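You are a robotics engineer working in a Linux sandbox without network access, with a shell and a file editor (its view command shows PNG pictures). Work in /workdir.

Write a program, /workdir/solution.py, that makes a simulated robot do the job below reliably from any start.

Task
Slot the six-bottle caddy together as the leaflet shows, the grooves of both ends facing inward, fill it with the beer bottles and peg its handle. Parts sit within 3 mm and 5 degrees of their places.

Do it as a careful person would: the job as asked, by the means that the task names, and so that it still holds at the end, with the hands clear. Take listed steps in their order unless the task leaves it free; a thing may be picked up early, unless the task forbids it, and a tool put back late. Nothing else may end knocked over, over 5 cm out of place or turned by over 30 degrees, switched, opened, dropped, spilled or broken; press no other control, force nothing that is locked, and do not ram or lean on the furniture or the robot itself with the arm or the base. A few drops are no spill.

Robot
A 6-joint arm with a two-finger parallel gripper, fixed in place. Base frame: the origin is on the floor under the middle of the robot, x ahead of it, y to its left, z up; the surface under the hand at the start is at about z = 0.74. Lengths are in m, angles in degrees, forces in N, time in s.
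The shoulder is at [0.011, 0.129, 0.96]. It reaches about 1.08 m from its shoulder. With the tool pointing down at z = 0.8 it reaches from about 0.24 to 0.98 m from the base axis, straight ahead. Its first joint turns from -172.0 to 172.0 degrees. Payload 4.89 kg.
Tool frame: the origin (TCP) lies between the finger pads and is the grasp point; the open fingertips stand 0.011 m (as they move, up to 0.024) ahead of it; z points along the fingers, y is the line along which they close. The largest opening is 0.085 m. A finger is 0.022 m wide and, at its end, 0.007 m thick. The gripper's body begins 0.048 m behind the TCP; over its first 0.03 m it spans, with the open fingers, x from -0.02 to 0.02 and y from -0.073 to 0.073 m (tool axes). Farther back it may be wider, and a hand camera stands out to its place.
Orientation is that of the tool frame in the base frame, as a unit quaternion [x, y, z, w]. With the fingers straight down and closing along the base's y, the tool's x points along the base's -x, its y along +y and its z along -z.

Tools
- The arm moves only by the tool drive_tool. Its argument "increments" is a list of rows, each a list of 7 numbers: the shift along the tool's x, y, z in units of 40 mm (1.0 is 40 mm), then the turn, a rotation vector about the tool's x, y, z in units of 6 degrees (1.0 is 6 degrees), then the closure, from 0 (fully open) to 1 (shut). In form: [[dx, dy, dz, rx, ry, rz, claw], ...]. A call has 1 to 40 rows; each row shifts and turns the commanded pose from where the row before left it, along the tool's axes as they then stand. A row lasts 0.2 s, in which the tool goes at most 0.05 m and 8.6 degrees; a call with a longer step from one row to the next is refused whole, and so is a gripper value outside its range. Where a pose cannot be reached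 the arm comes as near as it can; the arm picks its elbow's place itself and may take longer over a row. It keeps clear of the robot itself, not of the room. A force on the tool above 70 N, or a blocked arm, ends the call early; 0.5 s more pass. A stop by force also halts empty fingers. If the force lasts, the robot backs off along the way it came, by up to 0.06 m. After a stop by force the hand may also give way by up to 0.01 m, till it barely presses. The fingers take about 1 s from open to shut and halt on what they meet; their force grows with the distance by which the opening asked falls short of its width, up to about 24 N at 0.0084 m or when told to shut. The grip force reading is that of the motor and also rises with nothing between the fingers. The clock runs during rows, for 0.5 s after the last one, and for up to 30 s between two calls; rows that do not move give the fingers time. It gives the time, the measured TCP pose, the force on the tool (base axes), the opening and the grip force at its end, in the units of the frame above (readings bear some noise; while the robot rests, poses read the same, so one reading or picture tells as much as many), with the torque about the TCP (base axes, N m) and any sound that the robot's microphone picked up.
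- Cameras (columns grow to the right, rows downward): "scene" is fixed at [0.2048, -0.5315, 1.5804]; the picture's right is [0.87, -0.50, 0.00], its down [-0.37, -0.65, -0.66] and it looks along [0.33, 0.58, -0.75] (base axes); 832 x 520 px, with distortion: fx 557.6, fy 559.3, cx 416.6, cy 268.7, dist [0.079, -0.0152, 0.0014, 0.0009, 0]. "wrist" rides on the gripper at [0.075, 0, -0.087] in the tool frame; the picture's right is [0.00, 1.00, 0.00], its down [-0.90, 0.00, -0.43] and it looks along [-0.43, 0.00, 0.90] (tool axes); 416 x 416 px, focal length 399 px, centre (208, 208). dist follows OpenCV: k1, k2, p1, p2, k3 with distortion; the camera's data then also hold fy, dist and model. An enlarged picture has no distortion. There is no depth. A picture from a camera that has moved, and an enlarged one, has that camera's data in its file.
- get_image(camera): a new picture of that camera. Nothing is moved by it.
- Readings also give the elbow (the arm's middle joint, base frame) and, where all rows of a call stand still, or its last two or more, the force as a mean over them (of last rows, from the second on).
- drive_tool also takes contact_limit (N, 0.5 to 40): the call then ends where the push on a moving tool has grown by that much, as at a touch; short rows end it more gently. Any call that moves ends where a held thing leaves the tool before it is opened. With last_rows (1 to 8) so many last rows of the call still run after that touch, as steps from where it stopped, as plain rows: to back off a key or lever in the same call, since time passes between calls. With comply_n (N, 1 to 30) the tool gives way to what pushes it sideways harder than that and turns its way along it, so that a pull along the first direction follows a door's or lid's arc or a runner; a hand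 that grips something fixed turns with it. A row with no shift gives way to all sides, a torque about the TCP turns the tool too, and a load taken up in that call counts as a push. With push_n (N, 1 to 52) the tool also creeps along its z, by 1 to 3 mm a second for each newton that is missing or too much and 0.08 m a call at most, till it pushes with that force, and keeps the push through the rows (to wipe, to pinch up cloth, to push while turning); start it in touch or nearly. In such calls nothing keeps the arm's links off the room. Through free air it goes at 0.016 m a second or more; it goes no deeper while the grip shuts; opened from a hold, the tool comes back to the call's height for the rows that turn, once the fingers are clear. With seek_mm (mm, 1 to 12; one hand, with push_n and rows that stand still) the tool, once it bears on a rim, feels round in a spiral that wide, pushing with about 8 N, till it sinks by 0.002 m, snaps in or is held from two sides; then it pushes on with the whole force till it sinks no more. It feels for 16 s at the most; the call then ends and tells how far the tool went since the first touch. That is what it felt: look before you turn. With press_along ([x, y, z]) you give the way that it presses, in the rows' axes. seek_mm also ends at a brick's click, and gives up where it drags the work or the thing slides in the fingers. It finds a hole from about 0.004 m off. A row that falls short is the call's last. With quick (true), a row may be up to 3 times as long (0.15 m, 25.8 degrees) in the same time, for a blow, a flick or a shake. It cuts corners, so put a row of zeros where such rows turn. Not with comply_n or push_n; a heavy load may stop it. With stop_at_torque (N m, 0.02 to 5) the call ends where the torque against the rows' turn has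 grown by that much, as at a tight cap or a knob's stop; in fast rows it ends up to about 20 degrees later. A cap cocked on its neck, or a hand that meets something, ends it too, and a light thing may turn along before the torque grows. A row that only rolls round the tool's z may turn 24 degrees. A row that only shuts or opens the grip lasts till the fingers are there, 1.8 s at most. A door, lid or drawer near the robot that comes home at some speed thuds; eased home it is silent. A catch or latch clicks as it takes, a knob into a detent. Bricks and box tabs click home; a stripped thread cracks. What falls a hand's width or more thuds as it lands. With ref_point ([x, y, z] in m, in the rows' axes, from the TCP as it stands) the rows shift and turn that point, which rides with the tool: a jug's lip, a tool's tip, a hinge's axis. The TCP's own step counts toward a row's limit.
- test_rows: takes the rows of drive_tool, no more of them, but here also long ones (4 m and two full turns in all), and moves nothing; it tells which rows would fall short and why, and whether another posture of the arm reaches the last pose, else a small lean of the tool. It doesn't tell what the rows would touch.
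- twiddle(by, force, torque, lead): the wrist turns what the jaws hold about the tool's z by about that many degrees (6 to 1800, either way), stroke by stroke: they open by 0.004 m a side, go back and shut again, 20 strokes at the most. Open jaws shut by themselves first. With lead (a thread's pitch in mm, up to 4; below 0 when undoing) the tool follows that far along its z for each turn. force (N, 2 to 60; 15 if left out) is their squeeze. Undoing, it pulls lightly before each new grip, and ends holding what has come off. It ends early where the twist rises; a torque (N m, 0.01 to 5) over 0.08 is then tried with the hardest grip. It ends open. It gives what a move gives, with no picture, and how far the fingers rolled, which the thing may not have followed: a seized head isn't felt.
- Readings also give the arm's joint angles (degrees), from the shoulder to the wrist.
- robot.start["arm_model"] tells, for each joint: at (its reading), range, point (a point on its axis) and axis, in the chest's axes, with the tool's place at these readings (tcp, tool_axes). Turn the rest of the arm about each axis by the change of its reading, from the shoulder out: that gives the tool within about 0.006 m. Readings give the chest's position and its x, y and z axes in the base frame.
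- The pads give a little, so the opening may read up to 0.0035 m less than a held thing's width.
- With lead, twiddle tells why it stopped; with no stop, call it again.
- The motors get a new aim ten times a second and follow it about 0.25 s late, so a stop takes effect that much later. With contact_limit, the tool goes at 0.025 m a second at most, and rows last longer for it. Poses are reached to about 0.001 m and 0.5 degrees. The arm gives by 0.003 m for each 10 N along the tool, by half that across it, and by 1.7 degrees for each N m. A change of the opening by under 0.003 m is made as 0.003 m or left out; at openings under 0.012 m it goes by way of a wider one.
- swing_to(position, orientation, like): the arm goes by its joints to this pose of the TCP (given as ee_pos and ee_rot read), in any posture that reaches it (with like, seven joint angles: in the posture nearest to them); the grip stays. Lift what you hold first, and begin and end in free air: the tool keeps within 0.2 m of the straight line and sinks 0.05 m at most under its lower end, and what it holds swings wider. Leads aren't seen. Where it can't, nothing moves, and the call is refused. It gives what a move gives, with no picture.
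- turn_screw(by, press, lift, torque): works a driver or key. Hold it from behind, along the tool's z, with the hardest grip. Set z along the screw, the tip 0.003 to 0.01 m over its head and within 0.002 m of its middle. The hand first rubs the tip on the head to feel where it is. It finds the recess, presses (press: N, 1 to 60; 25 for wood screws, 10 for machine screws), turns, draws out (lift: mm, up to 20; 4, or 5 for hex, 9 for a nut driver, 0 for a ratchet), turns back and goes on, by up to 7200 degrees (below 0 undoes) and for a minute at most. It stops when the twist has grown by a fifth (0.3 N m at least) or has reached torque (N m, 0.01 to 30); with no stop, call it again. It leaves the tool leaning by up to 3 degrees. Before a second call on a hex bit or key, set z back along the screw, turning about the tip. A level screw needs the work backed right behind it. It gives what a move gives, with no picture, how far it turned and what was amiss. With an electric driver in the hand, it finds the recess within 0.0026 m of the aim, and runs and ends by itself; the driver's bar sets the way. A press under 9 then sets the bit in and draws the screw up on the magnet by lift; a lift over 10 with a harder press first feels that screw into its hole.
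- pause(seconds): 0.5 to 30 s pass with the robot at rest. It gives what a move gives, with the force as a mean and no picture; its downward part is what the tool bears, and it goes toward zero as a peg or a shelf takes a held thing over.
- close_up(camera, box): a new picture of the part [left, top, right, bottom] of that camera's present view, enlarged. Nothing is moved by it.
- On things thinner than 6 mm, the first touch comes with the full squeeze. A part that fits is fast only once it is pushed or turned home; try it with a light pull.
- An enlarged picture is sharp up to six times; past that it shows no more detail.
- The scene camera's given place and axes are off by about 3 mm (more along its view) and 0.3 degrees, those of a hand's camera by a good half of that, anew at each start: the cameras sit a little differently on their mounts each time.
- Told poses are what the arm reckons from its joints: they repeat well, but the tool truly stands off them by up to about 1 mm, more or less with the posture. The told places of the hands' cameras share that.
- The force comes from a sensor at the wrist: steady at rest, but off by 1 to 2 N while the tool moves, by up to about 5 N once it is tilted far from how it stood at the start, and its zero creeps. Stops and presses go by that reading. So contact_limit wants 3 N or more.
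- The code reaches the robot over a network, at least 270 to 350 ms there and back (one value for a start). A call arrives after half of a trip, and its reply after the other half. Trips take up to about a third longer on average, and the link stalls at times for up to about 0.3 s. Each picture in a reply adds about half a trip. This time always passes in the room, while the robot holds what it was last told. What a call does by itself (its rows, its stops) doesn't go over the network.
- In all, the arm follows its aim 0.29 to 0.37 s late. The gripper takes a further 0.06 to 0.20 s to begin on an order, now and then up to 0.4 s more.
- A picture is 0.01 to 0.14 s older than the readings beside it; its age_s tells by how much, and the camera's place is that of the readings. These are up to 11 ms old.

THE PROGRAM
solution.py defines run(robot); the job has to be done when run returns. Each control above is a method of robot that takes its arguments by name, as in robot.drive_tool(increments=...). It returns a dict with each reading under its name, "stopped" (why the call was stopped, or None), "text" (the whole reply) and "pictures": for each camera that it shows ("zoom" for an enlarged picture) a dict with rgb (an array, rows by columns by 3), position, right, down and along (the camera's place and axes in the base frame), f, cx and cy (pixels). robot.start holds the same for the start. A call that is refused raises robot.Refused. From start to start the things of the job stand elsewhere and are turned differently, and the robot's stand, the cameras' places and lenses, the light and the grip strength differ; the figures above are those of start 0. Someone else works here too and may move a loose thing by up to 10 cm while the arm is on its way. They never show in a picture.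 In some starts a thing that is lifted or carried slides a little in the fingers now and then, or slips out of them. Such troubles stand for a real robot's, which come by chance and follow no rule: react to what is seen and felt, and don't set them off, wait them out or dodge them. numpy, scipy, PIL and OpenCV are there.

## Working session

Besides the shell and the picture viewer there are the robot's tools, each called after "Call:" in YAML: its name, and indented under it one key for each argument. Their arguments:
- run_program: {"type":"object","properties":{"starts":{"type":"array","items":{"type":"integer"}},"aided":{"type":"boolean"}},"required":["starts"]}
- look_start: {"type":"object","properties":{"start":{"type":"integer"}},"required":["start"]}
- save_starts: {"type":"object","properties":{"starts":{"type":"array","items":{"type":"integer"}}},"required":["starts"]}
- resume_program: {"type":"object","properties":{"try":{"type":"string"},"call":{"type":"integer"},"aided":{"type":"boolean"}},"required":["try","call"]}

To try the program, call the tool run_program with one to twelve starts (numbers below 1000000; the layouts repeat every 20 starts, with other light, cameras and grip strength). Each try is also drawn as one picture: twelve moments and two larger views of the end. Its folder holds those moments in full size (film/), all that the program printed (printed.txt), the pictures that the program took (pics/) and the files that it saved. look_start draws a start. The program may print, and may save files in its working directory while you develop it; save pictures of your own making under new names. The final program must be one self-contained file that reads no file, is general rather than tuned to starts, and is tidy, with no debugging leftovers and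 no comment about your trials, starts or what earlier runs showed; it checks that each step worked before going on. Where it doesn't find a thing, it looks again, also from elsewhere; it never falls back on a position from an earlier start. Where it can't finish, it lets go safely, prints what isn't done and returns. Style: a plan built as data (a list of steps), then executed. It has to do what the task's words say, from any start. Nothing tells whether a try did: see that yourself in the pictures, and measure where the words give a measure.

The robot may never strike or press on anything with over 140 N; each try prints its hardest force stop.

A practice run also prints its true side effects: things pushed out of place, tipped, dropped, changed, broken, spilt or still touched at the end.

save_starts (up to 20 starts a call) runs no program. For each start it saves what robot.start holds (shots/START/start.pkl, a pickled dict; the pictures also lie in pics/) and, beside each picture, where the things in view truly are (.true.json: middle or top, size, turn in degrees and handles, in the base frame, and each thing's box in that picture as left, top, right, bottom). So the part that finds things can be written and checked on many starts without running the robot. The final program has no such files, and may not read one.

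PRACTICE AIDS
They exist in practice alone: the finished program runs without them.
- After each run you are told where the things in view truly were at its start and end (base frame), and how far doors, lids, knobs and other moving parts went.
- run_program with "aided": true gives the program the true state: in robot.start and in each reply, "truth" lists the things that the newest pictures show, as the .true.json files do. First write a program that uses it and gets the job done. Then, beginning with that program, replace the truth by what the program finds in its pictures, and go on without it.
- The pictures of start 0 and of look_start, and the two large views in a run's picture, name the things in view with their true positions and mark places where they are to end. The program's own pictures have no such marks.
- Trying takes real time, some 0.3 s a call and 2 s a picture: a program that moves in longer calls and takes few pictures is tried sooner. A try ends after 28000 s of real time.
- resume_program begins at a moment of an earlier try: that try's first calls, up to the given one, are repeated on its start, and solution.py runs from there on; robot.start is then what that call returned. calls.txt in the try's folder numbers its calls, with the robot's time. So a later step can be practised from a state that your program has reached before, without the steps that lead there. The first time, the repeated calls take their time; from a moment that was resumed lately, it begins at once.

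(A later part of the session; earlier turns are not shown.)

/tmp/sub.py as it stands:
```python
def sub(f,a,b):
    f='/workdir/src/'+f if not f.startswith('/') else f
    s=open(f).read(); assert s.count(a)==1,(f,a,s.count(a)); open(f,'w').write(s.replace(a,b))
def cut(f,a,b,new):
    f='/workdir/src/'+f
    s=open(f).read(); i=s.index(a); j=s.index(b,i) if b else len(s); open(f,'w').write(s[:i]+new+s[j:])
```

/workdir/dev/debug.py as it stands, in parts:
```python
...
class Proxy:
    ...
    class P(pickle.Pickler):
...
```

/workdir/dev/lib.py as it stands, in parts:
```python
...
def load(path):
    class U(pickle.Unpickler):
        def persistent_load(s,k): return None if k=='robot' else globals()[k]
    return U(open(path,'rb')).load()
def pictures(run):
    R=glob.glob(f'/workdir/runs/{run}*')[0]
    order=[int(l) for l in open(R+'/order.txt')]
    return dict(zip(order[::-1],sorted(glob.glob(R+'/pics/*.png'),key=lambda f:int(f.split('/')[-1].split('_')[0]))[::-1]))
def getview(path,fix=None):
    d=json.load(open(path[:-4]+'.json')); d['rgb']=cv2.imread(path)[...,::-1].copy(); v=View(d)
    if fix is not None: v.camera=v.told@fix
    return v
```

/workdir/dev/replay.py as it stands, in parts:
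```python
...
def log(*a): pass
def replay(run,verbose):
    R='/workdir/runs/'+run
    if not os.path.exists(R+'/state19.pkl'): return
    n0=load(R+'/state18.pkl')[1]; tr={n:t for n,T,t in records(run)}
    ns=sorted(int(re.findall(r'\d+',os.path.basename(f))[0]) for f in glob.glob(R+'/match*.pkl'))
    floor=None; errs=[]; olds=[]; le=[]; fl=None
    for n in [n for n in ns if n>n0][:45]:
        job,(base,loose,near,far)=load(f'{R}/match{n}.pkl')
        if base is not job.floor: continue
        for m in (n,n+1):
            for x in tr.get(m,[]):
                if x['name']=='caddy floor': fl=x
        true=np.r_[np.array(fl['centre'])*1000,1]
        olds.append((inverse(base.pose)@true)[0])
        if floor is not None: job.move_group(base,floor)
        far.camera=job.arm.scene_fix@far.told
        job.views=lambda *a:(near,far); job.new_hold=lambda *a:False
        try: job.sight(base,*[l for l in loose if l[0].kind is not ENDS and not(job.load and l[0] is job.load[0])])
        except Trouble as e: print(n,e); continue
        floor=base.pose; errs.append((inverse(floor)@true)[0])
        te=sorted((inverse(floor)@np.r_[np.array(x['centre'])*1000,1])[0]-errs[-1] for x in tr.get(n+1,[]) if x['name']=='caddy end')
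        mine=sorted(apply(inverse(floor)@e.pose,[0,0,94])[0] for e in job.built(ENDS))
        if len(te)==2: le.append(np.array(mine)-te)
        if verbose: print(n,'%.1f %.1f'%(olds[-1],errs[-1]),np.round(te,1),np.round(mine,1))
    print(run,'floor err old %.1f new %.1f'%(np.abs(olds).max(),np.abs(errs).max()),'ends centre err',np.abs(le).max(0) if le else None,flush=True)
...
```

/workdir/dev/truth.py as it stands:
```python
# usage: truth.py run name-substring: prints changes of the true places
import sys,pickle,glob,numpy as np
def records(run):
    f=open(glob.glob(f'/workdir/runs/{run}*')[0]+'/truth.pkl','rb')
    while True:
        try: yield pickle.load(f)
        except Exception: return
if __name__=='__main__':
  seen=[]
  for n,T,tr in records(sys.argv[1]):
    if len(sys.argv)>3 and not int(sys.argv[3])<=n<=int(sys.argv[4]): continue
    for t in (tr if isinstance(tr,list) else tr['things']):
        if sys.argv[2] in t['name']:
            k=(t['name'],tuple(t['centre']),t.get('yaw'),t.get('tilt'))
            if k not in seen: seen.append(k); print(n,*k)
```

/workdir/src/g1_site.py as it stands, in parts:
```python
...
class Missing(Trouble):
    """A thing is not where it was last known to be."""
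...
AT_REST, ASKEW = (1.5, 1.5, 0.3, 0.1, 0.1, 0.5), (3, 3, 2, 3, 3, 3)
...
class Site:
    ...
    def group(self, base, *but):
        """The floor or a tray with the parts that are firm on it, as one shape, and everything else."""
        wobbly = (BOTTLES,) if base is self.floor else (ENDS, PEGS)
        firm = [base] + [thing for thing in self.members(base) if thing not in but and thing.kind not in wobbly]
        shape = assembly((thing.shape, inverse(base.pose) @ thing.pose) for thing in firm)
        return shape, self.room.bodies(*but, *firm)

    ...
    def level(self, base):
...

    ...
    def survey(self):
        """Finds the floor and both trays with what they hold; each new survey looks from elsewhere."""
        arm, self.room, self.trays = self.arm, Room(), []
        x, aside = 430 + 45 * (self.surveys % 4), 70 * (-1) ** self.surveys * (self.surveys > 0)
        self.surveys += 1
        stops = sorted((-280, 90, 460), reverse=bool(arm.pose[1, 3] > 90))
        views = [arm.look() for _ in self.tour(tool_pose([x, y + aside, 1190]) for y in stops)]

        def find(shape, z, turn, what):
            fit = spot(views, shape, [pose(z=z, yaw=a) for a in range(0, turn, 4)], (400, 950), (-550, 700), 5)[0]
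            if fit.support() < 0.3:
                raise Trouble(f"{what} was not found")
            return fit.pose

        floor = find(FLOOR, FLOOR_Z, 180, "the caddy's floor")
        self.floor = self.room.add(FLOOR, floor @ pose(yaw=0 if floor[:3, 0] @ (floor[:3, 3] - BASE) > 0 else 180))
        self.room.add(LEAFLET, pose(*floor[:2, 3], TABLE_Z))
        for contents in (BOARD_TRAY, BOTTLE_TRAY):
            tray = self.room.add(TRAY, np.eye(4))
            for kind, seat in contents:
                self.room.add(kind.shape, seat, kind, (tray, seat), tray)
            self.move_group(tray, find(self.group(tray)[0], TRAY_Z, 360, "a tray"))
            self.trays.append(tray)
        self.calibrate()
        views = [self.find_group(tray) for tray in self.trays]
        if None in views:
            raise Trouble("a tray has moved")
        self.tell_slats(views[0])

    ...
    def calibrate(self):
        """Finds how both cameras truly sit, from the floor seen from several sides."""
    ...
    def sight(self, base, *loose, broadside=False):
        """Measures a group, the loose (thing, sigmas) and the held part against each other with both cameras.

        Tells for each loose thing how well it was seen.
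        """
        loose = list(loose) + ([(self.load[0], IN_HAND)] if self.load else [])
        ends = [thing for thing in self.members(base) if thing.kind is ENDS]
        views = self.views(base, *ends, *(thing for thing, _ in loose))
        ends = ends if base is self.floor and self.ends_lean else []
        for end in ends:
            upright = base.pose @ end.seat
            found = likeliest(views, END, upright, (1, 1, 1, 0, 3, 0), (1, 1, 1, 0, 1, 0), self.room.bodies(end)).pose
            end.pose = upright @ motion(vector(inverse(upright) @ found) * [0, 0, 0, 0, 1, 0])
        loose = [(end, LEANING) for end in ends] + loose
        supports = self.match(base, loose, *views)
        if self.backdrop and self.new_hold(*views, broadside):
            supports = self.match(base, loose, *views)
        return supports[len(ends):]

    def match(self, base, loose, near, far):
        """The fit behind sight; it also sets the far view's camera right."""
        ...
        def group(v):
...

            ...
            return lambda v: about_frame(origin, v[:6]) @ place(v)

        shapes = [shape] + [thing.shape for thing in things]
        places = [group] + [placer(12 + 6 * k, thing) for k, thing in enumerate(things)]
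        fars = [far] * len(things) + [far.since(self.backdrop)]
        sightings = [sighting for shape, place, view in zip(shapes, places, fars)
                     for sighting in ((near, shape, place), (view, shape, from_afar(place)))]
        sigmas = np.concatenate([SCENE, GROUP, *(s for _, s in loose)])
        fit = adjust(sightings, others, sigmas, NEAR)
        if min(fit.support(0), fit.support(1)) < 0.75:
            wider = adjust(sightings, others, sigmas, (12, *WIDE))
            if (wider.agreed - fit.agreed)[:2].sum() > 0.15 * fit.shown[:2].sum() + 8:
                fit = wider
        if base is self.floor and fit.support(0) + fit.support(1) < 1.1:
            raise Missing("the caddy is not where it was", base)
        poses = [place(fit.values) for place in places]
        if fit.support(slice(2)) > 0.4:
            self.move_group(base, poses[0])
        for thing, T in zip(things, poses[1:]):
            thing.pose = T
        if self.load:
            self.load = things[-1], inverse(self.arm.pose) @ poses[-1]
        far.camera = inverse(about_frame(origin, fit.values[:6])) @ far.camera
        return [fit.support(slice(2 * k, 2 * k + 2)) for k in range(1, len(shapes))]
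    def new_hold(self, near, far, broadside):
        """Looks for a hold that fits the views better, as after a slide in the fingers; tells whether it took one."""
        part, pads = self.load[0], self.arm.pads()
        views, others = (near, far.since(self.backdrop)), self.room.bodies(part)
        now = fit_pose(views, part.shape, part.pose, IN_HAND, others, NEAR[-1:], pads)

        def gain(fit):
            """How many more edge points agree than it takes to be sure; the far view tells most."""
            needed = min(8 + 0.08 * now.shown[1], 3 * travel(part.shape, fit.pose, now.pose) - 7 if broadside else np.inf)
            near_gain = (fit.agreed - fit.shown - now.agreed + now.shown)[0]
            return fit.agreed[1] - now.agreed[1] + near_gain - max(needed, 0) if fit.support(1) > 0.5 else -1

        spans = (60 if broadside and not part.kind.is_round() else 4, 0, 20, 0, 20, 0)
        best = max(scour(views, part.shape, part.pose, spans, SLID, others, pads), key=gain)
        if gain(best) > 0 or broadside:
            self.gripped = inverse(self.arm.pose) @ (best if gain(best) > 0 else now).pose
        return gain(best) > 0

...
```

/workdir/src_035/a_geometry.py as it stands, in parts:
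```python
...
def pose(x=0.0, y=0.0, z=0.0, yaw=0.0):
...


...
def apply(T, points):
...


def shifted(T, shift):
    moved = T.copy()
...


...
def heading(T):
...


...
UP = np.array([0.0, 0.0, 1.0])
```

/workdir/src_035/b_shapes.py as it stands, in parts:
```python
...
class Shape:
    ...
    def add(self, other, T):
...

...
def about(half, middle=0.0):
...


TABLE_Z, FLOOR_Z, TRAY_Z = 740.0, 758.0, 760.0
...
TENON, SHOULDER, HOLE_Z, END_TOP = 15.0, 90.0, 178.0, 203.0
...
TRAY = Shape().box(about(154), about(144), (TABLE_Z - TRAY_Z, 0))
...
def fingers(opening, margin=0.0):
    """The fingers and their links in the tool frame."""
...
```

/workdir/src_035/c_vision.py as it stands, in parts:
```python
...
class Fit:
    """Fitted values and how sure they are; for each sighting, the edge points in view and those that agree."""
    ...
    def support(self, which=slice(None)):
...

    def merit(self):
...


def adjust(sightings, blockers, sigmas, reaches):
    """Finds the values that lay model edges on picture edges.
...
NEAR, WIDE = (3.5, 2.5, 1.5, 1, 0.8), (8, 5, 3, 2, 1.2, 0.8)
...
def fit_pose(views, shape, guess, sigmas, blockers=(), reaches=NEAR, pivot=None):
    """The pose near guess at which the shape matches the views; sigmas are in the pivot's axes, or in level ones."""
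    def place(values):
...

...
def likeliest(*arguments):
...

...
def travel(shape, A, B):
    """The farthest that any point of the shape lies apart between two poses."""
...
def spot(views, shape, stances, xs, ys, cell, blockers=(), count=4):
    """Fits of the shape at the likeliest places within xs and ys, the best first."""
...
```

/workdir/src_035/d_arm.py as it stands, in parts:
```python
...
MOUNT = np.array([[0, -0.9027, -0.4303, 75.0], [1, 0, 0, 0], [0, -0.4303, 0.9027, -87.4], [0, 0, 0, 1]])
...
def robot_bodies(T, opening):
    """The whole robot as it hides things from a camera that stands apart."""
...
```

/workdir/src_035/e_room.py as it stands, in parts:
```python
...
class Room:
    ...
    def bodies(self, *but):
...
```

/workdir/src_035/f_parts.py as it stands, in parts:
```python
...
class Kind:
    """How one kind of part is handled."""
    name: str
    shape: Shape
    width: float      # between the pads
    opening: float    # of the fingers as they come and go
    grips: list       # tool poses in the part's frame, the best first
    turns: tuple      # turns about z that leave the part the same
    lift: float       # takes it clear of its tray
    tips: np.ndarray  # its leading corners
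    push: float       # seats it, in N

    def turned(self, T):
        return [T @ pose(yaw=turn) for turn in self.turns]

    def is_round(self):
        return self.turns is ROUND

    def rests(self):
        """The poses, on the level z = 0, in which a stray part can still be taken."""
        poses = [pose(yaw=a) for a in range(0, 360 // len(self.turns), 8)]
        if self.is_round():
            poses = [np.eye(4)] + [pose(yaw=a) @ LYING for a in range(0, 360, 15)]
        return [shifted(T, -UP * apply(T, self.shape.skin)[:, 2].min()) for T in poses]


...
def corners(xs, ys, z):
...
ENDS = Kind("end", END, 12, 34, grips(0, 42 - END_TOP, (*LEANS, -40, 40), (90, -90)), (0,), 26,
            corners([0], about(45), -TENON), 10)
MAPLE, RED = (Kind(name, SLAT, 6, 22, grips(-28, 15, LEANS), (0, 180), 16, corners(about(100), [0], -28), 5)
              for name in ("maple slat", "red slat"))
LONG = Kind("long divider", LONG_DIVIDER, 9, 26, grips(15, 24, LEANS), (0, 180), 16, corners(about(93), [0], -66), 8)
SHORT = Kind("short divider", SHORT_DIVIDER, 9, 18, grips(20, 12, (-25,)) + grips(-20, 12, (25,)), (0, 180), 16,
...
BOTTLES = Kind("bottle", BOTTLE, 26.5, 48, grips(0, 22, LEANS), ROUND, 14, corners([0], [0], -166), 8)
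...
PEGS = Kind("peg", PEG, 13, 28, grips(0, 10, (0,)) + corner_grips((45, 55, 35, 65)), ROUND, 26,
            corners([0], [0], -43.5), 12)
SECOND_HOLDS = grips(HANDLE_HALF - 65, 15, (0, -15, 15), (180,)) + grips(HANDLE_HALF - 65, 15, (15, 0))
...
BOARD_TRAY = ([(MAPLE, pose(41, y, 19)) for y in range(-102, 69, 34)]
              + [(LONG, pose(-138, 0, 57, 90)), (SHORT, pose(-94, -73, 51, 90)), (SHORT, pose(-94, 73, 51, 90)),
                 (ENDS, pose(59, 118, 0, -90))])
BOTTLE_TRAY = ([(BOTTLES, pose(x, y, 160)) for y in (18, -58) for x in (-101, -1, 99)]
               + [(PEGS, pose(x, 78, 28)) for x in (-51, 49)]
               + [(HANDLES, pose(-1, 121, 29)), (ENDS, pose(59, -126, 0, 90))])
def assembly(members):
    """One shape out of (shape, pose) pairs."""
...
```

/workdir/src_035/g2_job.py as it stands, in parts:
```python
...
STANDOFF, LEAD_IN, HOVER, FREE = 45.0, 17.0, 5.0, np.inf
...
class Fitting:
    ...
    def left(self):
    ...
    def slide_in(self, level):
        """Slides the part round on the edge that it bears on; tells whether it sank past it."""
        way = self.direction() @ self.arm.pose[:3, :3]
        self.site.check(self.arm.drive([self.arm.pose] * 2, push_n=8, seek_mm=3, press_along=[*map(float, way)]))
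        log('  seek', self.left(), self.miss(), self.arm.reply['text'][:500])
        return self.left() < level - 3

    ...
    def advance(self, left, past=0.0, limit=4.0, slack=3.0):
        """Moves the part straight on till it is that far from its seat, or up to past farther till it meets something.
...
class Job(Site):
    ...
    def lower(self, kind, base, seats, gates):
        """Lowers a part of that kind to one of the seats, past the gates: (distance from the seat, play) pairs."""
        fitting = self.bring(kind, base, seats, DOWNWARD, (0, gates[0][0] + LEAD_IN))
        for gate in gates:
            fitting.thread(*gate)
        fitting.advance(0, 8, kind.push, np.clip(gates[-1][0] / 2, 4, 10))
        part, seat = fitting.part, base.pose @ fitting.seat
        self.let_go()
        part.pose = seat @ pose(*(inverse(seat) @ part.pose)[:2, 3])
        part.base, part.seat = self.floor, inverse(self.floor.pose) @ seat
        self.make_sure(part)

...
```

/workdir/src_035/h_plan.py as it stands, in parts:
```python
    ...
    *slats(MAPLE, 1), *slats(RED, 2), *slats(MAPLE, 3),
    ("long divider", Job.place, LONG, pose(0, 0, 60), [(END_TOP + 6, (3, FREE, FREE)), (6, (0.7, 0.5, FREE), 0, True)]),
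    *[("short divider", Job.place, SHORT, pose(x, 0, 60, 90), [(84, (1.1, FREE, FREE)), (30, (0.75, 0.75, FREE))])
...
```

```bash
cd /workdir; cat > /tmp/e2.py <<'E'
import sys; sys.path.insert(0,'/tmp')
from sub import *
sub('g2_job.py',"return self.left() < level - 3","return self.left() < level / 3")
sub('h_plan.py',"(6, (0.7, 0.5, FREE), 0, True)","(6, (0.7, 0.5, FREE), 1, True)")
E
python3 /tmp/e2.py; cat > /tmp/seated.py <<'E'
import sys; sys.path.insert(0,'/workdir/dev')
exec(open('/workdir/dev/lib.py').read())
import os,re,collections
def log(*a): pass
D=collections.defaultdict(list)
for R in sorted(glob.glob('/workdir/runs/03[45]*')):
    step=None; last=None
    for l in open(R+'/log.txt'):
        if l.startswith('STEP'): step=int(l.split()[1])
        m=re.match(r'  fit \[(\d+), (\d+)\]',l)
        if m: last=int(m.group(1))
        if l.startswith('  placed') and step in eval(sys.argv[1]) and os.path.exists(f'{R}/match{last}.pkl'):
            job,(base,loose,near,far)=load(f'{R}/match{last}.pkl'); part=loose[-1][0]
            job.match(base,loose,near,far)
            seat=job.floor.pose@part.seat
            f0=fit_pose([near,far],part.shape,part.pose,AT_REST,job.room.bodies(part))
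            f=likeliest([near,far],part.shape,shifted(part.pose,UP*3),(1.5,0.5,4,0,2.5,0),(1.5,1,2,0.1,1,0.5),job.room.bodies(part))
            z=(apply(inverse(seat)@f.pose,part.kind.tips)-part.kind.tips)[:,2]
            D[part.kind.name].append(np.abs(z).max())
            if np.abs(z).max()>1.5: print(R[-12:],step,z,f0.agreed,f.agreed,f.shown,flush=True)
for k,v in D.items(): print(k,len(v),np.percentile(v,[50,90]).round(1))
E
OMP_NUM_THREADS=1 python3 /tmp/seated.py "(1,3,4,8,9,10,11)"; cat /tmp/replay.txt
```

```text
/034_start80 4 [ 2.83 -0.  ] [153.  12.] [154.  12.] [154.  12.]
/034_start80 10 [-2.07  0.97] [113.81  12.  ] [109.92  10.77] [116.  12.]
/034_start82 3 [9.65 5.62] [146.    11.08] [150.     5.35] [150.  16.]
/034_start82 4 [ 6.44 -1.01] [143.    61.92] [149.    42.89] [156.  66.]
/034_start82 9 [ 2.2  -1.66] [229.49  23.  ] [241.45  21.  ] [274.  26.]
/034_start82 10 [2.13 2.21] [111.  14.] [130.  21.] [130.  24.]
/034_start82 11 [2.49 0.47] [100.    45.79] [105.61  37.05] [128.  54.]
/034_start83 4 [ 3.42 -0.13] [154.  19.] [156.  19.] [156.  19.]
/034_start83 10 [-2.53  0.9 ] [109.56  11.  ] [105.  12.] [114.  13.]
/034_start83 11 [2.93 2.54] [110.2  26.5] [122.     6.27] [130.  36.]
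/034_start84 3 [ 4.63 10.46] [156.   0.] [152.   0.] [152.   0.]
/034_start84 4 [ 4.25 -4.11] [154.  29.] [156.  30.] [156.  31.]
/034_start84 9 [-0.24  6.17] [209.67  18.15] [229.94  38.31] [244.  45.]
/034_start84 10 [1.99 3.11] [114.    13.24] [124.  34.] [126.  46.]
/034_start84 11 [3.32 0.22] [75.  9.] [86.64  4.92] [89.  6.]
/034_start85 10 [2.04 3.73] [110.    51.19] [130.    44.22] [130.  60.]
/034_start85 11 [0.86 2.45] [119.  53.] [128.  54.] [128.  58.]
/034_start86 3 [-1.04  6.09] [156.  45.] [150.  46.] [150.  48.]
/034_start86 4 [ 1.68 10.31] [154.   4.] [148.   4.] [148.   8.]
/034_start86 8 [0.77 7.54] [158.  99.] [152. 107.] [152. 114.]
/034_start86 9 [4.26 1.36] [236.81   3.9 ] [244.82   4.94] [259.   6.]
/034_start86 11 [4.05 0.57] [75.   13.85] [87.  8.] [87. 12.]
/034_start87 3 [ 3.4  11.67] [154.   9.] [146.   4.] [146.   9.]
/034_start87 4 [2.01 2.67] [144.6   59.52] [151.49  60.85] [152.  65.]
/034_start87 8 [7.24 2.45] [158.  51.] [162.  44.] [164.  56.]
/034_start87 9 [5.49 1.89] [227.64   0.  ] [227.6   0. ] [247.   0.]
/034_start87 10 [1.26 2.17] [102.99  24.91] [127.    21.94] [128.  33.]
/034_start88 3 [-2.04  1.09] [156.  17.] [152.  16.] [152.  16.]
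/034_start88 8 [-1.56  1.08] [152.  44.] [147.    45.65] [160.  56.]
/034_start88 9 [ 3.12 -2.64] [235.82  27.65] [230.47  26.74] [242.  48.]
/034_start88 10 [-2.19  1.33] [107.   0.] [105.35   0.  ] [120.   0.]
/034_start88 11 [2.14 1.24] [118.    27.51] [127.   52.8] [128.  59.]
/034_start89 3 [ 5.62 -3.29] [146.  18.] [151.  10.] [158.  19.]
/034_start89 4 [0.5  5.76] [154.  63.] [150.  64.] [150.  65.]
/034_start89 8 [1.75 2.16] [164.  80.] [162.  80.] [162.  82.]
/034_start89 11 [3.43 0.23] [62.    8.89] [73.95 12.68] [89. 16.]
/034_start90 3 [0.43 1.8 ] [158.  61.] [160.  62.] [160.  62.]
/034_start90 10 [1.78 2.6 ] [118.  49.] [130.  41.] [130.  52.]
/034_start91 3 [7.77 7.25] [158.   0.] [154.   0.] [154.   0.]
/034_start91 9 [ 3.67 -1.51] [206.96  10.  ] [200.63  10.  ] [244.  11.]
/034_start91 10 [3.2  2.87] [117.     1.46] [132.     4.83] [132.  10.]
/034_start91 11 [1.98 1.31] [116.     5.87] [123.  19.] [130.  19.]
035_start102 3 [ 3.47 11.86] [131.   0.] [152.   0.] [152.   0.]
035_start102 4 [1.61 0.76] [160.  66.] [158.  67.] [160.  67.]
035_start102 9 [ 3.01 -1.95] [215.32   6.  ] [233.28   6.  ] [265.   7.]
035_start102 10 [1.5  3.33] [82. 11.] [90.78  4.71] [130.  12.]
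035_start102 11 [2.3 2.7] [114.     6.13] [125.    27.04] [128.  32.]
035_start104 3 [10.84  2.17] [145.  11.] [154.   4.] [154.  11.]
035_start104 4 [4.56 0.12] [156.  35.] [158.  19.] [158.  38.]
035_start104 8 [-1.9   2.75] [140.  46.] [142.  46.] [152.  46.]
035_start104 9 [ 2.97 -1.33] [177.04  42.64] [185.39  39.35] [238.  47.]
035_start104 11 [1.08 2.29] [103.91   4.19] [117.81  14.06] [128.  32.]
035_start106 3 [2.15 7.96] [156.   9.] [152.   7.] [152.  11.]
035_start106 9 [1.56 1.35] [221.14  45.  ] [223.85  40.  ] [246.  47.]
035_start106 10 [1.51 1.17] [107.41  22.  ] [121.  16.] [130.  27.]
035_start106 11 [1.76 1.32] [116.47  10.  ] [126.     1.67] [130.  11.]
/035_start92 11 [3.42 0.42] [117.    29.68] [128.    19.07] [130.  34.]
/035_start93 3 [-2.48  0.48] [154.    41.76] [154.  38.] [154.  49.]
/035_start93 9 [ 1.28 -1.83] [236.78  39.53] [239.96  37.53] [254.  67.]
/035_start93 10 [0.44 2.12] [114.   0.] [123.98   0.  ] [124.   0.]
/035_start93 11 [2.82 0.78] [115.53  47.09] [126.    46.37] [126.  52.]
/035_start94 3 [ 2.19 -0.35] [135.  50.] [146.  50.] [168.  50.]
/035_start94 9 [ 2.06 -1.46] [216.99  59.39] [216.6   58.74] [236.  67.]
/035_start94 10 [1.69 1.62] [112.  33.] [121.  53.] [126.  54.]
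/035_start95 9 [-1.28  6.7 ] [234.45  53.32] [237.    82.53] [244.  91.]
/035_start95 10 [2.78 3.04] [117.   3.] [123.  24.] [128.  34.]
/035_start95 11 [5.45 3.83] [103.11  17.46] [126.    30.22] [128.  51.]
/035_start96 3 [0.13 1.65] [158.  64.] [156.  64.] [156.  65.]
/035_start96 11 [3.38 2.81] [123.  31.] [128.    19.85] [128.  30.]
/035_start98 10 [-0.69  1.79] [106.  17.] [119.  13.] [123.  15.]
/035_start98 11 [2.13 2.25] [108.   52.9] [120.    24.73] [130.  53.]
/035_start99 3 [8.89 0.35] [156.  13.] [162.  18.] [162.  18.]
/035_start99 4 [ 2.47 11.01] [160.  30.] [154.  30.] [154.  30.]
/035_start99 8 [10.25  2.8 ] [166.  88.] [168.  96.] [168.  96.]
/035_start99 9 [2.97 1.37] [224.68   0.  ] [225.23   0.  ] [244.   0.]
/035_start99 11 [2.56 1.4 ] [108.81  36.  ] [123.    23.94] [128.  40.]
end 24 [0.2 0.6]
maple slat 69 [1.3 9.8]
long divider 22 [1.9 5.4]
short divider 43 [2.2 3.4]
034_start80 floor err old 2.6 new 3.0 ends centre err [1.   3.73]
647 the caddy is not where it was
664 the caddy is not where it was
678 the caddy is not where it was
034_start82 floor err old 17.5 new 15.5 ends centre err [15.25 11.32]
034_start83 floor err old 1.3 new 1.5 ends centre err [1.07 0.98]
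```

```bash
cd /workdir; export OMP_NUM_THREADS=1; python3 dev/replay.py 034_start82 | head -40; grep -E "^STEP 1[89]|^STEP 2|TROUBLE" runs/034_start82/log.txt; cat /tmp/replay.txt
```

```text
577 1.1 1.0 [-103.1  102.1] [-101.8  102.6]
580 1.2 0.8 [-103.1  102.1] [-101.8  102.6]
590 1.0 1.2 [-107.1   97.1] [-106.2   98.1]
593 1.3 1.9 [-107.1   97.1] [-106.4   97.6]
598 1.2 0.8 [-107.2  102.1] [-106.3  102.4]
602 0.8 0.7 [-107.1  102.1] [-106.2  102.5]
609 0.8 0.7 [-107.1  102.1] [-106.   102.4]
617 0.8 0.7 [-107.1   97.1] [-106.3   97.3]
627 -9.1 -9.6 [-115.1  101.1] [-100.5   97.1]
632 -17.5 -15.5 [-113.2  103.1] [-102.6   97.5]
635 -15.5 -15.5 [-113.2  103.1] [-100.6   97.6]
639 -15.4 -15.0 [-114.2  102.1] [-100.9   97.5]
642 -15.0 -15.2 [-114.2  103.1] [-102.    97.5]
647 the caddy is not where it was
653 -14.1 -14.6 [-112.2  104.1] [-100.4  100.5]
657 -13.3 -14.2 [-112.1  104.1] [-98.9 101.1]
664 the caddy is not where it was
674 -0.4 -13.2 [-112.2  104.1] [-96.9  97.3]
678 the caddy is not where it was
685 1.0 -13.2 [-112.2  104.1] [-100.9   98.6]
689 0.5 -13.2 [-112.1  105.1] [-100.4   97.4]
695 0.5 -12.1 [-106.1  102.1] [-105.8   97.6]
701 0.3 -11.7 [-106.1  103.1] [-105.8   97.6]
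707 0.3 -10.2 [-106.1  106.1] [-104.2   97.1]
714 0.7 -10.8 [-105.1  105.1] [-104.6   97.5]
722 0.6 -11.0 [-105.1  103.1] [-104.4   97.9]
729 0.3 -10.5 [-105.1  104.2] [-104.2   97.2]
736 0.3 -10.6 [-104.1  102.1] [-103.6   97.6]
744 0.4 -10.4 [-105.1  105.2] [-104.1   96.8]
756 -0.4 -11.7 [-107.2  104.1] [-107.    96.9]
760 -0.3 -11.7 [-107.2  104.1] [-107.    97.7]
767 -0.1 -11.8 [-107.2  104.1] [-106.7  105.6]
772 -0.5 -11.8 [-102.1  103.1] [-107.8   97.3]
779 0.0 -11.7 [-104.1  108.1] [-103.8   96.8]
787 -0.0 -11.8 [-107.1  100.1] [-106.7  100.7]
790 0.2 -12.2 [-103.1  102.1] [-103.1  101.4]
795 0.4 -12.3 [-102.1  102.1] [-107.7  100.6]
798 0.2 -11.8 [-102.1  102.1] [-107.8  101.1]
801 1.0 -11.7 [-106.1  102.1] [-106.4  102.3]
806 0.7 -12.3 [-102.1  102.1] [-108.   98.]
STEP 2 end call 55 real 166 cpu 26
STEP 18 handle, first end call 565 real 1147 cpu 84
STEP 19 handle, second end call 596 real 1227 cpu 92
TROUBLE 648 Trouble('the handle and the ends do not sit in their places')
TROUBLE 665 Missing('the caddy is not where it was')
TROUBLE 750 Trouble('the handle does not go in')
STEP 20 peg call 807 real 1765 cpu 165
STEP 21 peg call 830 real 1813 cpu 171
034_start80 floor err old 2.6 new 3.0 ends centre err [1.   3.73]
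647 the caddy is not where it was
664 the caddy is not where it was
678 the caddy is not where it was
034_start82 floor err old 17.5 new 15.5 ends centre err [15.25 11.32]
034_start83 floor err old 1.3 new 1.5 ends centre err [1.07 0.98]
034_start84 floor err old 1.3 new 0.9 ends centre err [1.16 0.4 ]
034_start85 floor err old 0.6 new 1.2 ends centre err [0.69 0.79]
034_start86 floor err old 1.7 new 1.4 ends centre err [4.77 0.96]
```

```bash
cd /workdir; export OMP_NUM_THREADS=1; pkill -f replay.py; cat > /tmp/e3.py <<'E'
import sys; sys.path.insert(0,'/tmp')
from sub import *
cut('g1_site.py','        fit = adjust(sightings, others, sigmas, NEAR)\n        if min(','        poses = [place(fit.values)','''        fit, resting = adjust(sightings, others, sigmas, NEAR), slice(-2 if self.load else None)
        if min(fit.support(0), fit.support(1), fit.support(resting)) < 0.75:
            wider = adjust(sightings, others, sigmas, (12, *WIDE))
            if (wider.agreed - fit.agreed)[resting].sum() > 0.15 * fit.shown[:2].sum() + 8:
                fit = wider
        if base is self.floor and fit.support(0) + fit.support(1) < 1.1:
            raise Missing("the caddy is not where it was", base)
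''')
E
python3 /tmp/e3.py; sed -i 's/try: job.sight(/try: SUP.clear(); job.sight(/; s/^def replay/SUP=[]\n_m=Site.match\ndef m(s,*a):\n    r=_m(s,*a); SUP.extend(r); return r\nSite.match=m\ndef replay/; s/np.round(mine,1))$/np.round(mine,1),np.round(SUP,2))/' dev/replay.py; python3 dev/replay.py 034_start82 2>&1 | head -22 & python3 dev/replay.py 034_start86 > /tmp/b.txt 2>&1; wait; cat /tmp/b.txt
```

```text
577 1.1 1.0 [-103.1  102.1] [-101.8  102.6] [0.94]
580 1.2 0.8 [-103.1  102.1] [-101.8  102.6] [0.87]
590 1.0 1.2 [-107.1   97.1] [-106.2   98.1] [0.82 0.94 0.94]
593 1.3 1.9 [-107.1   97.1] [-106.4   97.6] [0.91 0.94 0.96]
598 1.2 0.8 [-107.2  102.1] [-106.3  102.4] [0.87 0.94]
602 0.8 0.7 [-107.1  102.1] [-106.2  102.5] [0.86 0.95 0.89]
609 0.8 0.7 [-107.1  102.1] [-106.   102.4] [0.8  0.95 0.96]
617 0.8 0.7 [-107.1   97.1] [-106.3   97.3] [0.82 0.92 0.81]
627 -9.1 -9.6 [-115.1  101.1] [-100.5   97.1] [0.15 0.51 0.9 ]
632 -17.5 -15.5 [-113.2  103.1] [-102.6   97.5] [0.62 0.48 0.89]
635 -15.5 -15.5 [-113.2  103.1] [-100.6   97.6] [0.71 0.46 0.87]
639 -15.4 -15.0 [-114.2  102.1] [-100.9   97.5] [0.75 0.53 0.89]
642 -15.0 -15.2 [-114.2  103.1] [-102.    97.5] [0.71 0.48 0.88]
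647 the caddy is not where it was
653 -14.1 -14.6 [-112.2  104.1] [-100.4  100.5] [0.5  0.49]
657 -13.3 -14.2 [-112.1  104.1] [-98.9 101.1] [0.42 0.47 0.83]
664 the caddy is not where it was
674 -0.4 -13.2 [-112.2  104.1] [-96.9  97.3] [0.44 0.42]
678 the caddy is not where it was
685 1.0 -13.2 [-112.2  104.1] [-100.9   98.6] [0.66 0.44 0.76]
689 0.5 -13.2 [-112.1  105.1] [-100.4   97.4] [0.57 0.45 0.75]
695 0.5 -12.1 [-106.1  102.1] [-105.8   97.6] [0.65 0.49 0.76]
562 0.8 0.9 [-102.   102.2] [-102.3  102. ] [0.96]
565 0.8 0.7 [-102.   102.2] [-102.3  102. ] [0.98]
575 1.7 1.2 [-97.1 107.1] [-96.7 106.7] [0.97 0.92 0.99]
578 1.3 0.8 [-97.1 107.1] [-96.9 106.8] [0.96 0.95 0.97]
584 1.1 1.4 [-102.   106.2] [-102.   106.3] [0.96 0.84]
588 1.4 1.0 [-102.1  106.1] [-102.2  106.2] [0.97 0.85 0.96]
595 1.0 1.4 [-102.1  106.1] [-101.9  106.2] [0.97 0.87 0.98]
601 1.2 1.1 [-98.1 106.1] [-98.1 106.2] [0.94 0.9  0.98]
609 1.1 1.2 [-108.1  106.1] [-106.6  106.1] [0.95 0.85 0.94]
616 1.1 1.2 [-107.1  106.1] [-106.9  106. ] [0.93 0.84 0.97]
625 1.0 1.2 [-107.1  106.1] [-105.8  105.2] [0.88 0.79 0.98]
634 1.3 1.0 [-102.1  105.1] [-102.4  104.7] [0.91 0.85 0.97]
643 1.1 1.0 [-102.1  106.1] [-104.7  106. ] [0.91 0.8  0.98]
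651 0.9 0.9 [-108.1  106.1] [-107.2  106.2] [0.94 0.93 0.98]
662 0.9 0.9 [-107.1  106.1] [-105.7  106.2] [0.91 0.89 0.97]
670 0.8 0.2 [-103.1  102.1] [-102.9  102.1] [0.95 0.87 0.98]
685 0.4 0.9 [-98.  106.2] [-98.4 105.4] [0.95 0.95]
689 0.9 0.7 [-98.1 106.1] [-98.3 105.4] [0.95 0.91 0.89]
696 0.9 0.7 [-98.1 106.1] [-98.  105.5] [0.97 0.88 0.96]
701 0.9 0.7 [-97.1 106.1] [-101.9  106.3] [0.95 0.79 0.95]
710 0.7 0.9 [-107.1  106.1] [-108.1  106.4] [0.95 0.83 0.97]
722 0.8 1.0 [-106.1  106.1] [-106.2  105.3] [0.86 0.78 0.95]
729 1.0 0.7 [-97.1 107.1] [-97.8 106.7] [0.96 0.79 0.96]
733 0.9 0.8 [-102.1  106.1] [-102.2  105.8] [0.94 0.93 0.98]
736 0.9 1.1 [-102.1  103.1] [-102.3  102.8] [0.94 0.93 0.93]
740 1.1 0.6 [-102.1  103.1] [-102.2  102.5] [0.95 0.92 0.91]
786 -0.0 0.9 [-102.2  103. ] [-102.3  102.4] [0.94 0.9  0.86]
789 0.7 0.7 [-102.1  103.1] [-102.7  102.5] [0.96 0.86 0.81 0.82]
799 0.5 0.5 [-102.1  103.1] [-102.6  102.3] [0.95 0.91 0.95]
811 0.2 1.3 [-102.1  103.2] [-101.9  102.6] [0.95 0.92 0.89]
814 1.2 1.3 [-102.1  103.1] [-102.2  102.4] [0.96 0.92 0.94 0.85]
822 1.7 1.0 [-103.1  103.1] [-102.6  102.5] [0.95 0.94 0.79]
034_start86 floor err old 1.7 new 1.4 ends centre err [4.77 0.96]
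```

```bash
cd /workdir; cat > /tmp/e4.py <<'E'
import sys; sys.path.insert(0,'/tmp')
from sub import *
cut('g1_site.py','        fit, resting = adjust(sightings','        if base is self.floor and fit.support(0)','''        fit = adjust(sightings, others, sigmas, NEAR)
        if min(fit.support(0), fit.support(1)) < 0.75:
            wider = adjust(sightings, others, sigmas, (12, *WIDE))
            if (wider.agreed - fit.agreed)[:2].sum() > 0.15 * fit.shown[:2].sum() + 8:
                fit = wider
''')
E
python3 /tmp/e4.py; cat > /tmp/sup.py <<'E'
import glob,re,numpy as np
for f in sorted(glob.glob('/workdir/runs/03[45]*/log.txt')):
    step=0; d={}
    for l in open(f):
        if l.startswith('STEP'): step=int(l.split()[1])
        m=re.match(r'  fit \[(\d+), \d+\].*sup \[(.*?)\] \[(.*?)\]',l)
        if m and step>=18:
            s,n=(np.array(m.group(k).split(),float) for k in (2,3))
            if len(s)>=6: a=s*(n+3); d[int(m.group(1))]=max(d.get(int(m.group(1)),0),a[2:6].sum()/(n[2:6].sum()+3))
    if d: print(f[14:26],len(d),np.sort(list(d.values()))[:6].round(2),np.median(list(d.values())).round(2))
E
python3 /tmp/sup.py
```

```text
034_start80/ 34 [0.72 0.81 0.82 0.86 0.86 0.87] 0.9
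034_start82/ 47 [0.42 0.44 0.45 0.46 0.46 0.49] 0.89
034_start83/ 19 [0.81 0.82 0.82 0.84 0.84 0.85] 0.87
034_start84/ 19 [0.76 0.85 0.85 0.9  0.91 0.92] 0.93
034_start85/ 17 [0.87 0.89 0.9  0.9  0.91 0.91] 0.92
034_start86/ 30 [0.83 0.87 0.88 0.91 0.91 0.91] 0.93
034_start87/ 16 [0.83 0.84 0.85 0.86 0.87 0.88] 0.89
034_start88/ 28 [0.82 0.83 0.86 0.87 0.89 0.9 ] 0.92
034_start89/ 15 [0.78 0.85 0.86 0.88 0.88 0.88] 0.89
034_start90/ 15 [0.87 0.88 0.92 0.92 0.93 0.93] 0.94
034_start91/ 15 [0.87 0.9  0.92 0.92 0.92 0.92] 0.93
035_start102 14 [0.73 0.73 0.74 0.75 0.77 0.77] 0.85
035_start104 23 [0.8  0.89 0.89 0.91 0.91 0.91] 0.94
035_start108 14 [0.65 0.9  0.9  0.93 0.93 0.94] 0.95
035_start92/ 23 [0.69 0.72 0.73 0.82 0.88 0.9 ] 0.93
035_start93/ 14 [0.88 0.89 0.9  0.91 0.92 0.94] 0.95
035_start95/ 14 [0.76 0.85 0.86 0.87 0.89 0.89] 0.89
035_start96/ 15 [0.92 0.92 0.93 0.95 0.95 0.95] 0.96
035_start98/ 66 [0.51 0.51 0.51 0.51 0.51 0.52] 0.55
035_start99/ 21 [0.88 0.89 0.89 0.89 0.89 0.9 ] 0.91
```

```bash
cd /workdir; cat > /tmp/e5.py <<'E'
import sys; sys.path.insert(0,'/tmp')
from sub import *
sub('g1_site.py','''            supports = self.match(base, loose, *views)
        return supports[len(ends):]''','''            supports = self.match(base, loose, *views)
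        if ends and np.mean(supports[:len(ends)]) < 0.6:
            raise Missing("the caddy is not where it was", base)
        return supports[len(ends):]''')
E
python3 /tmp/e5.py; head -30 runs/035_start97/log.txt | grep -v "^   d" | cut -c1-200; grep -E "^STEP 1 |TROUBLE" runs/035_start97/log.txt | head -4; cat runs/035_start97/order.txt | head -30 | tr '\n' ' '
```

```text
STEP 0 find the parts call 0 real 0 cpu 0
  fit [2, 4, 6] [0.9  1.13 3.83 0.   0.   0.08] sup [0.   0.93 0.91] [  0 202 100] 0.1s
  fit [2, 4, 6] [0.82 0.17 3.81 0.   0.   3.06] sup [0.   0.93 0.91] [  0 202 100] 0.1s
  fit [2, 4, 6] [-0.69 -0.71 -1.02  0.    0.    0.57] sup [0.   0.34 0.28] [  0 198 100] 0.1s
  fit [2, 4, 6] [ 0.29  0.25 -0.51  0.    0.   -0.96] sup [0.   0.33 0.38] [  0 199 102] 0.1s
  fit [2, 4, 6] [-1.28 -0.65  4.75  0.    0.   -0.47] sup [0.   0.64 0.75] [  0  30 495] 0.2s
  fit [2, 4, 6] [-2.24 -1.32  4.01  0.    0.    0.82] sup [0.   0.25 0.51] [  0  61 496] 0.2s
  fit [2, 4, 6] [-0.59 -0.13  2.06  0.    0.   -0.15] sup [0.   0.2  0.53] [  0  16 485] 0.1s
  fit [2, 4, 6] [-3.15 -0.23  4.02  0.    0.   -0.19] sup [0.   0.26 0.51] [  0  61 494] 0.1s
  fit [2, 4, 6] [-0.3  -0.9  -1.11  0.    0.    0.  ] sup [0.6  0.52 0.  ] [236 240   0] 0.3s
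  fit [2, 4, 6] [1.67 0.82 3.99 0.   0.   0.1 ] sup [0.53 0.77 0.  ] [344 106   0] 0.1s
  fit [2, 4, 6] [ 1.35 -0.23 -1.72  0.    0.   -0.26] sup [0.   0.32 0.42] [  0 367 194] 0.2s
  fit [2, 4, 6] [-0.28  0.75 -0.41  0.    0.   -0.19] sup [0.4  0.38 0.47] [  6 288 126] 0.1s
  fit [8, 10, 12, 14, 16, 18, 20, 22] [-0.15 -0.54  0.65 -0.01 -0.02 -0.03] [ 0.59 -0.77  2.78  0.03  0.   -0.02] sup [0.8  0.99 0.99 0.99 0.99 0.99 0.99 0.93] [467 429 468 376 329 372 440 454] 0.5s
  fit [25] [-1.51 -0.33 -2.71  0.03 -0.14 -0.16] sup [0.99] [542] 0.1s
  fit [27, 28] sup [0.74 0.85] [464 579] 0.1s
STEP 1 end call 31 real 110 cpu 20
TROUBLE 62 Missing('the end is not where it was')
TROUBLE 133 Trouble('the end was not found again')
TROUBLE 140 Missing('the end is not where it was')
2 4 6 8 10 12 14 16 18 20 22 25 27 28 30 31 34 35 36 38 41 43 44 46 47 57 58 60 61 62 
```

```bash
cd /workdir; cat > /tmp/flip.py <<'E'
import sys; sys.path.insert(0,'/workdir/dev')
exec(open('/workdir/dev/lib.py').read())
import os,re
for run in sys.argv[1:]:
    R='/workdir/runs/'+run; job,n=load(R+'/state1.pkl'); P=pictures(run); ns=[k for k in sorted(P) if k<=n][-4:]
    out=[]
    for tray,(a,b) in zip(job.trays,(ns[:2],ns[2:])):
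        near=getview(P[a],job.arm.hand_fix); far=getview(P[b]); far.camera=job.arm.scene_fix@far.told
        tool=near.told@inverse(MOUNT); near.blockers=[(fingers(85,2.0),tool)]; far.blockers=robot_bodies(tool,85)
        shape,others=job.group(tray); t=time.time()
        for flip in (0,180):
            st=[pose(z=job.level(tray),yaw=heading(tray.pose)+k+flip) for k in range(-44,45,4)]
            f=spot([near,far],shape,st,*(about(140,v) for v in tray.pose[:2,3]),4,others)[0]
            out.append('%4.0f %.2f %.2f |'%(f.merit(),f.support(0),f.support(1)))
    print(run[9:],*out,'%.1fs'%(time.time()-t),flush=True)
E
export OMP_NUM_THREADS=1; python3 /tmp/flip.py $(ls runs | grep 034) > /tmp/a.txt 2>&1 & python3 /tmp/flip.py $(ls runs | grep 035); wait; cat /tmp/a.txt
```

```text
102  965 0.74 0.88 |  457 0.53 0.60 |  394 0.61 0.75 |  239 0.44 0.71 | 4.0s
104  482 0.62 0.81 |  230 0.56 0.45 |  419 0.65 0.64 |  167 0.40 0.42 | 4.7s
106  836 0.68 0.86 |  435 0.49 0.70 |  406 0.63 0.62 |  253 0.55 0.54 | 4.4s
108  545 0.48 0.85 |  312 0.60 0.65 |  376 0.59 0.61 |  247 0.50 0.58 | 4.5s
92  924 0.82 0.85 |  515 0.64 0.68 |  437 0.73 0.73 |  229 0.54 0.60 | 4.2s
93  928 0.87 0.85 |  467 0.65 0.65 |  380 0.73 0.63 |  219 0.62 0.48 | 4.6s
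94  349 0.56 0.61 |  235 0.64 0.33 |  470 0.58 0.78 |  212 0.38 0.54 | 4.5s
95  915 0.83 0.94 |  491 0.71 0.65 |  444 0.70 0.58 |  249 0.44 0.59 | 4.4s
96  742 0.79 0.79 |  400 0.58 0.65 |  564 0.68 0.74 |  341 0.57 0.69 | 4.2s
97  648 0.73 0.83 |  346 0.58 0.64 |  238 0.34 0.64 |  431 0.65 0.61 | 4.5s
98 1096 0.85 0.90 |  594 0.68 0.72 |  319 0.66 0.51 |  368 0.60 0.64 | 4.7s
99 1034 0.81 0.88 |  535 0.59 0.70 |  312 0.68 0.58 |  223 0.51 0.67 | 4.6s
80 1041 0.82 0.89 |  470 0.60 0.62 |  293 0.71 0.47 |  190 0.53 0.45 | 4.4s
81  624 0.76 0.80 |  339 0.59 0.63 |  415 0.64 0.60 |  393 0.58 0.76 | 4.7s
82  889 0.66 0.92 |  448 0.47 0.69 |  302 0.58 0.61 |  217 0.48 0.56 | 4.3s
83  988 0.77 0.88 |  543 0.63 0.67 |  391 0.72 0.63 |  200 0.60 0.44 | 4.3s
84  672 0.74 0.84 |  402 0.65 0.65 |  429 0.79 0.52 |  318 0.61 0.62 | 4.6s
85  669 0.79 0.79 |  358 0.64 0.61 |  493 0.72 0.64 |  270 0.57 0.57 | 4.7s
86  625 0.78 0.80 |  337 0.61 0.61 |  365 0.60 0.56 |  361 0.57 0.73 | 4.5s
87  854 0.50 0.93 |  409 0.44 0.72 |  349 0.54 0.74 |  249 0.45 0.72 | 4.4s
88  818 0.74 0.87 |  441 0.57 0.70 |  204 0.56 0.55 |  154 0.56 0.37 | 4.4s
89  532 0.57 0.84 |  285 0.56 0.55 |  475 0.58 0.73 |  187 0.39 0.48 | 4.5s
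90  631 0.77 0.77 |  396 0.60 0.71 |  374 0.66 0.57 |  293 0.59 0.60 | 4.5s
91 1031 0.82 0.87 |  523 0.63 0.66 |  425 0.63 0.75 |  205 0.48 0.50 | 4.5s
```

```bash
cd /workdir; cat > /tmp/flip2.py <<'E'
import sys; sys.path.insert(0,'/workdir/dev')
exec(open('/workdir/dev/lib.py').read())
import os,re
def asm(C,skip): return assembly([(TRAY,np.eye(4))]+[(k.shape,s) for k,s in C if k not in skip])
for run in sys.argv[1:]:
    R='/workdir/runs/'+run; job,n=load(R+'/state1.pkl'); P=pictures(run)
    views=[getview(P[k]) for k in sorted(P)[:3]]
    for v in views: v.blockers=[(fingers(85,2.0),v.told@inverse(MOUNT))]
    out=[]
    for tray,C,skips in zip(job.trays,(BOARD_TRAY,BOTTLE_TRAY),([(PEGS,)],[(PEGS,),(PEGS,BOTTLES)])):
        true=tray.pose
        if run.endswith('97') and C is BOTTLE_TRAY: true=true@pose(-2,-40,0,180)
        for skip in skips:
            fits=spot(views,asm(C,skip),[pose(z=TRAY_Z,yaw=a) for a in range(0,360,4)],(400,950),(-550,700),5)
            ok=[travel(TRAY,f.pose,true)<15 for f in fits]
            g=max([f for f,o in zip(fits,ok) if o],key=Fit.merit,default=None); b=max([f for f,o in zip(fits,ok) if not o],key=Fit.merit,default=None)
            out.append('%4.0f %.2f /%4.0f %.2f |'%(g.merit() if g else 0,g.support() if g else 0,b.merit() if b else 0,b.support() if b else 0))
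    print(run[9:].rjust(3),*out,flush=True)
E
export OMP_NUM_THREADS=1; python3 /tmp/flip2.py $(ls runs | grep 034) > /tmp/a.txt 2>&1 & python3 /tmp/flip2.py $(ls runs | grep 035); wait; cat /tmp/a.txt
```

```text
102  330 0.65 / 180 0.46 |  319 0.66 / 110 0.38 |  247 0.63 / 132 0.46 |
104  442 0.82 /  97 0.36 |  240 0.63 /  79 0.33 |  225 0.67 /  98 0.40 |
106  484 0.81 / 187 0.49 |  393 0.74 / 154 0.47 |  263 0.67 /  85 0.36 |
108  400 0.73 / 127 0.44 |  246 0.59 / 133 0.43 |  239 0.64 / 130 0.47 |
 92  594 0.86 / 210 0.52 |  403 0.80 / 145 0.52 |  345 0.82 /  87 0.38 |
 93  614 0.93 / 263 0.62 |  437 0.78 / 132 0.44 |  400 0.82 / 114 0.45 |
 94  437 0.78 / 211 0.53 |  298 0.66 / 159 0.49 |  273 0.70 / 171 0.55 |
 95  585 0.93 / 155 0.47 |  431 0.78 / 179 0.50 |  372 0.80 /  98 0.46 |
 96  549 0.91 / 236 0.58 |  310 0.73 / 165 0.53 |  231 0.71 / 125 0.53 |
 97  402 0.79 / 110 0.39 |  282 0.70 / 127 0.46 |  227 0.70 / 101 0.41 |
 98  559 0.87 / 168 0.47 |  437 0.78 / 128 0.43 |  410 0.84 / 124 0.45 |
 99  514 0.84 / 237 0.55 |  332 0.69 / 118 0.41 |  261 0.68 /  88 0.39 |
 80  675 0.90 / 344 0.63 |  416 0.75 / 133 0.46 |  409 0.81 / 122 0.45 |
 81  455 0.86 / 200 0.55 |  217 0.69 /  85 0.43 |  214 0.73 /  67 0.35 |
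 82  380 0.69 / 182 0.47 |  324 0.66 /  81 0.37 |  264 0.66 / 100 0.40 |
 83  523 0.81 / 122 0.40 |  405 0.74 / 161 0.46 |  308 0.71 / 150 0.49 |
 84  544 0.90 / 252 0.60 |  361 0.77 / 136 0.42 |  360 0.84 / 138 0.47 |
 85  522 0.87 / 218 0.61 |  451 0.80 / 132 0.43 |  354 0.79 / 151 0.51 |
 86  494 0.82 / 305 0.62 |  415 0.76 / 163 0.51 |  311 0.72 / 146 0.54 |
 87  380 0.75 / 114 0.40 |  249 0.67 /  63 0.32 |  200 0.67 /  64 0.36 |
 88  420 0.75 / 105 0.39 |  299 0.65 / 133 0.43 |  224 0.62 / 129 0.47 |
 89  383 0.78 / 112 0.38 |  161 0.57 / 107 0.42 |  129 0.55 /  94 0.43 |
 90  531 0.88 / 241 0.57 |  331 0.70 / 138 0.47 |  291 0.74 / 112 0.42 |
 91  537 0.84 / 256 0.59 |  227 0.62 /  72 0.32 |  302 0.78 / 105 0.42 |
```

```bash
cd /workdir; cat > /tmp/e6.py <<'E'
import sys; sys.path.insert(0,'/tmp')
from sub import *
cut('g1_site.py','            tray = self.room.add(TRAY, np.eye(4))','        self.calibrate()','''            whole = assembly([(TRAY, np.eye(4)), *((kind.shape, seat) for kind, seat in contents)])
            tray = self.room.add(TRAY, find(whole, TRAY_Z, 360, "a tray"))
            for kind, seat in contents:
                self.room.add(kind.shape, tray.pose @ seat, kind, (tray, seat), tray)
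            self.trays.append(tray)
''')
cut('g1_site.py','            near_gain = (fit.agreed - fit.shown','        spans = (60','''            near_gain, far_gain = (fit.agreed - fit.shown - now.agreed + now.shown)[0], fit.agreed[1] - now.agreed[1]
            return far_gain + near_gain - max(needed, 0) if fit.support(1) > 0.5 and (broadside or far_gain > 10) else -1

''')
sub('g2_job.py','fitting.advance(0, 8, kind.push, np.clip(gates[-1][0] / 2, 4, 10))','fitting.advance(0, 8, kind.push, kind.slack)')
sub('f_parts.py','    push: float       # seats it, in N\n','    push: float       # seats it, in N\n    slack: float = 10  # by which it may seem short of its seat and yet be past every edge\n')
sub('f_parts.py','corners([0], about(45), -TENON), 10)','corners([0], about(45), -TENON), 10, 7.5)')
sub('f_parts.py','corners(about(93), [0], -66), 8)','corners(about(93), [0], -66), 8, 4)')
sub('f_parts.py','corners([0], [0], -43.5), 12)','corners([0], [0], -43.5), 12, 7.5)')
E
python3 /tmp/e6.py; for f in runs/03[45]*/log.txt; do awk -v f=$f '/^STEP/{s=$2} /^   d/{w=0; for(i=1;i<=NF;i++) if($i ~ /^w[0-9]/) w=substr($i,2)+0; if($3=="r1" && w<pw-3){tg=substr($2,2)}; pw=w; t=substr($2,2); l=$0} /^TROUBLE.*slipped/{match(l,/\[[^]]*\]/); print substr(f,6,13), s, $2, "dt", t-tg, substr(l,RSTART,RLENGTH), $4,$5}' $f; done; grep -c SLID runs/03[45]*/log.txt | tr '\n' ' ' | sed 's/runs\///g; s/\/log.txt//g'
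```

```text
034_start81/l 7 253 dt 6 [ 733.8  421.8 1036.6] maple slat
034_start81/l 9 325 dt 6 [ 619.7  469.2 1075.9] long divider
034_start84/l 7 223 dt 2 [723.5 373.5 804.2] maple slat
034_start84/l 17 572 dt 4 [ 623.  -147.3  966. ] bottle slipped
034_start89/l 7 215 dt 2 [734.1 421.6 803.6] maple slat
034_start91/l 15 475 dt 4 [ 723.5 -241.7 1013.6] bottle slipped
035_start94/l 7 227 dt 6 [ 659.7  370.6 1010. ] maple slat
035_start94/l 11 414 dt 6 [ 580.   306.9 1079.1] short divider
035_start99/l 6 179 dt 2 [630.5 405.9 803.7] red slat
034_start80:0 034_start81:4 034_start82:6 034_start83:0 034_start84:2 034_start85:3 034_start86:0 034_start87:2 034_start88:2 034_start89:3 034_start90:0 034_start91:4 035_start102:6 035_start104:1 035_start106:13 035_start108:0 035_start92:0 035_start93:1 035_start94:3 035_start95:0 035_start96:0 035_start97:0 035_start98:0 035_start99:2 
```

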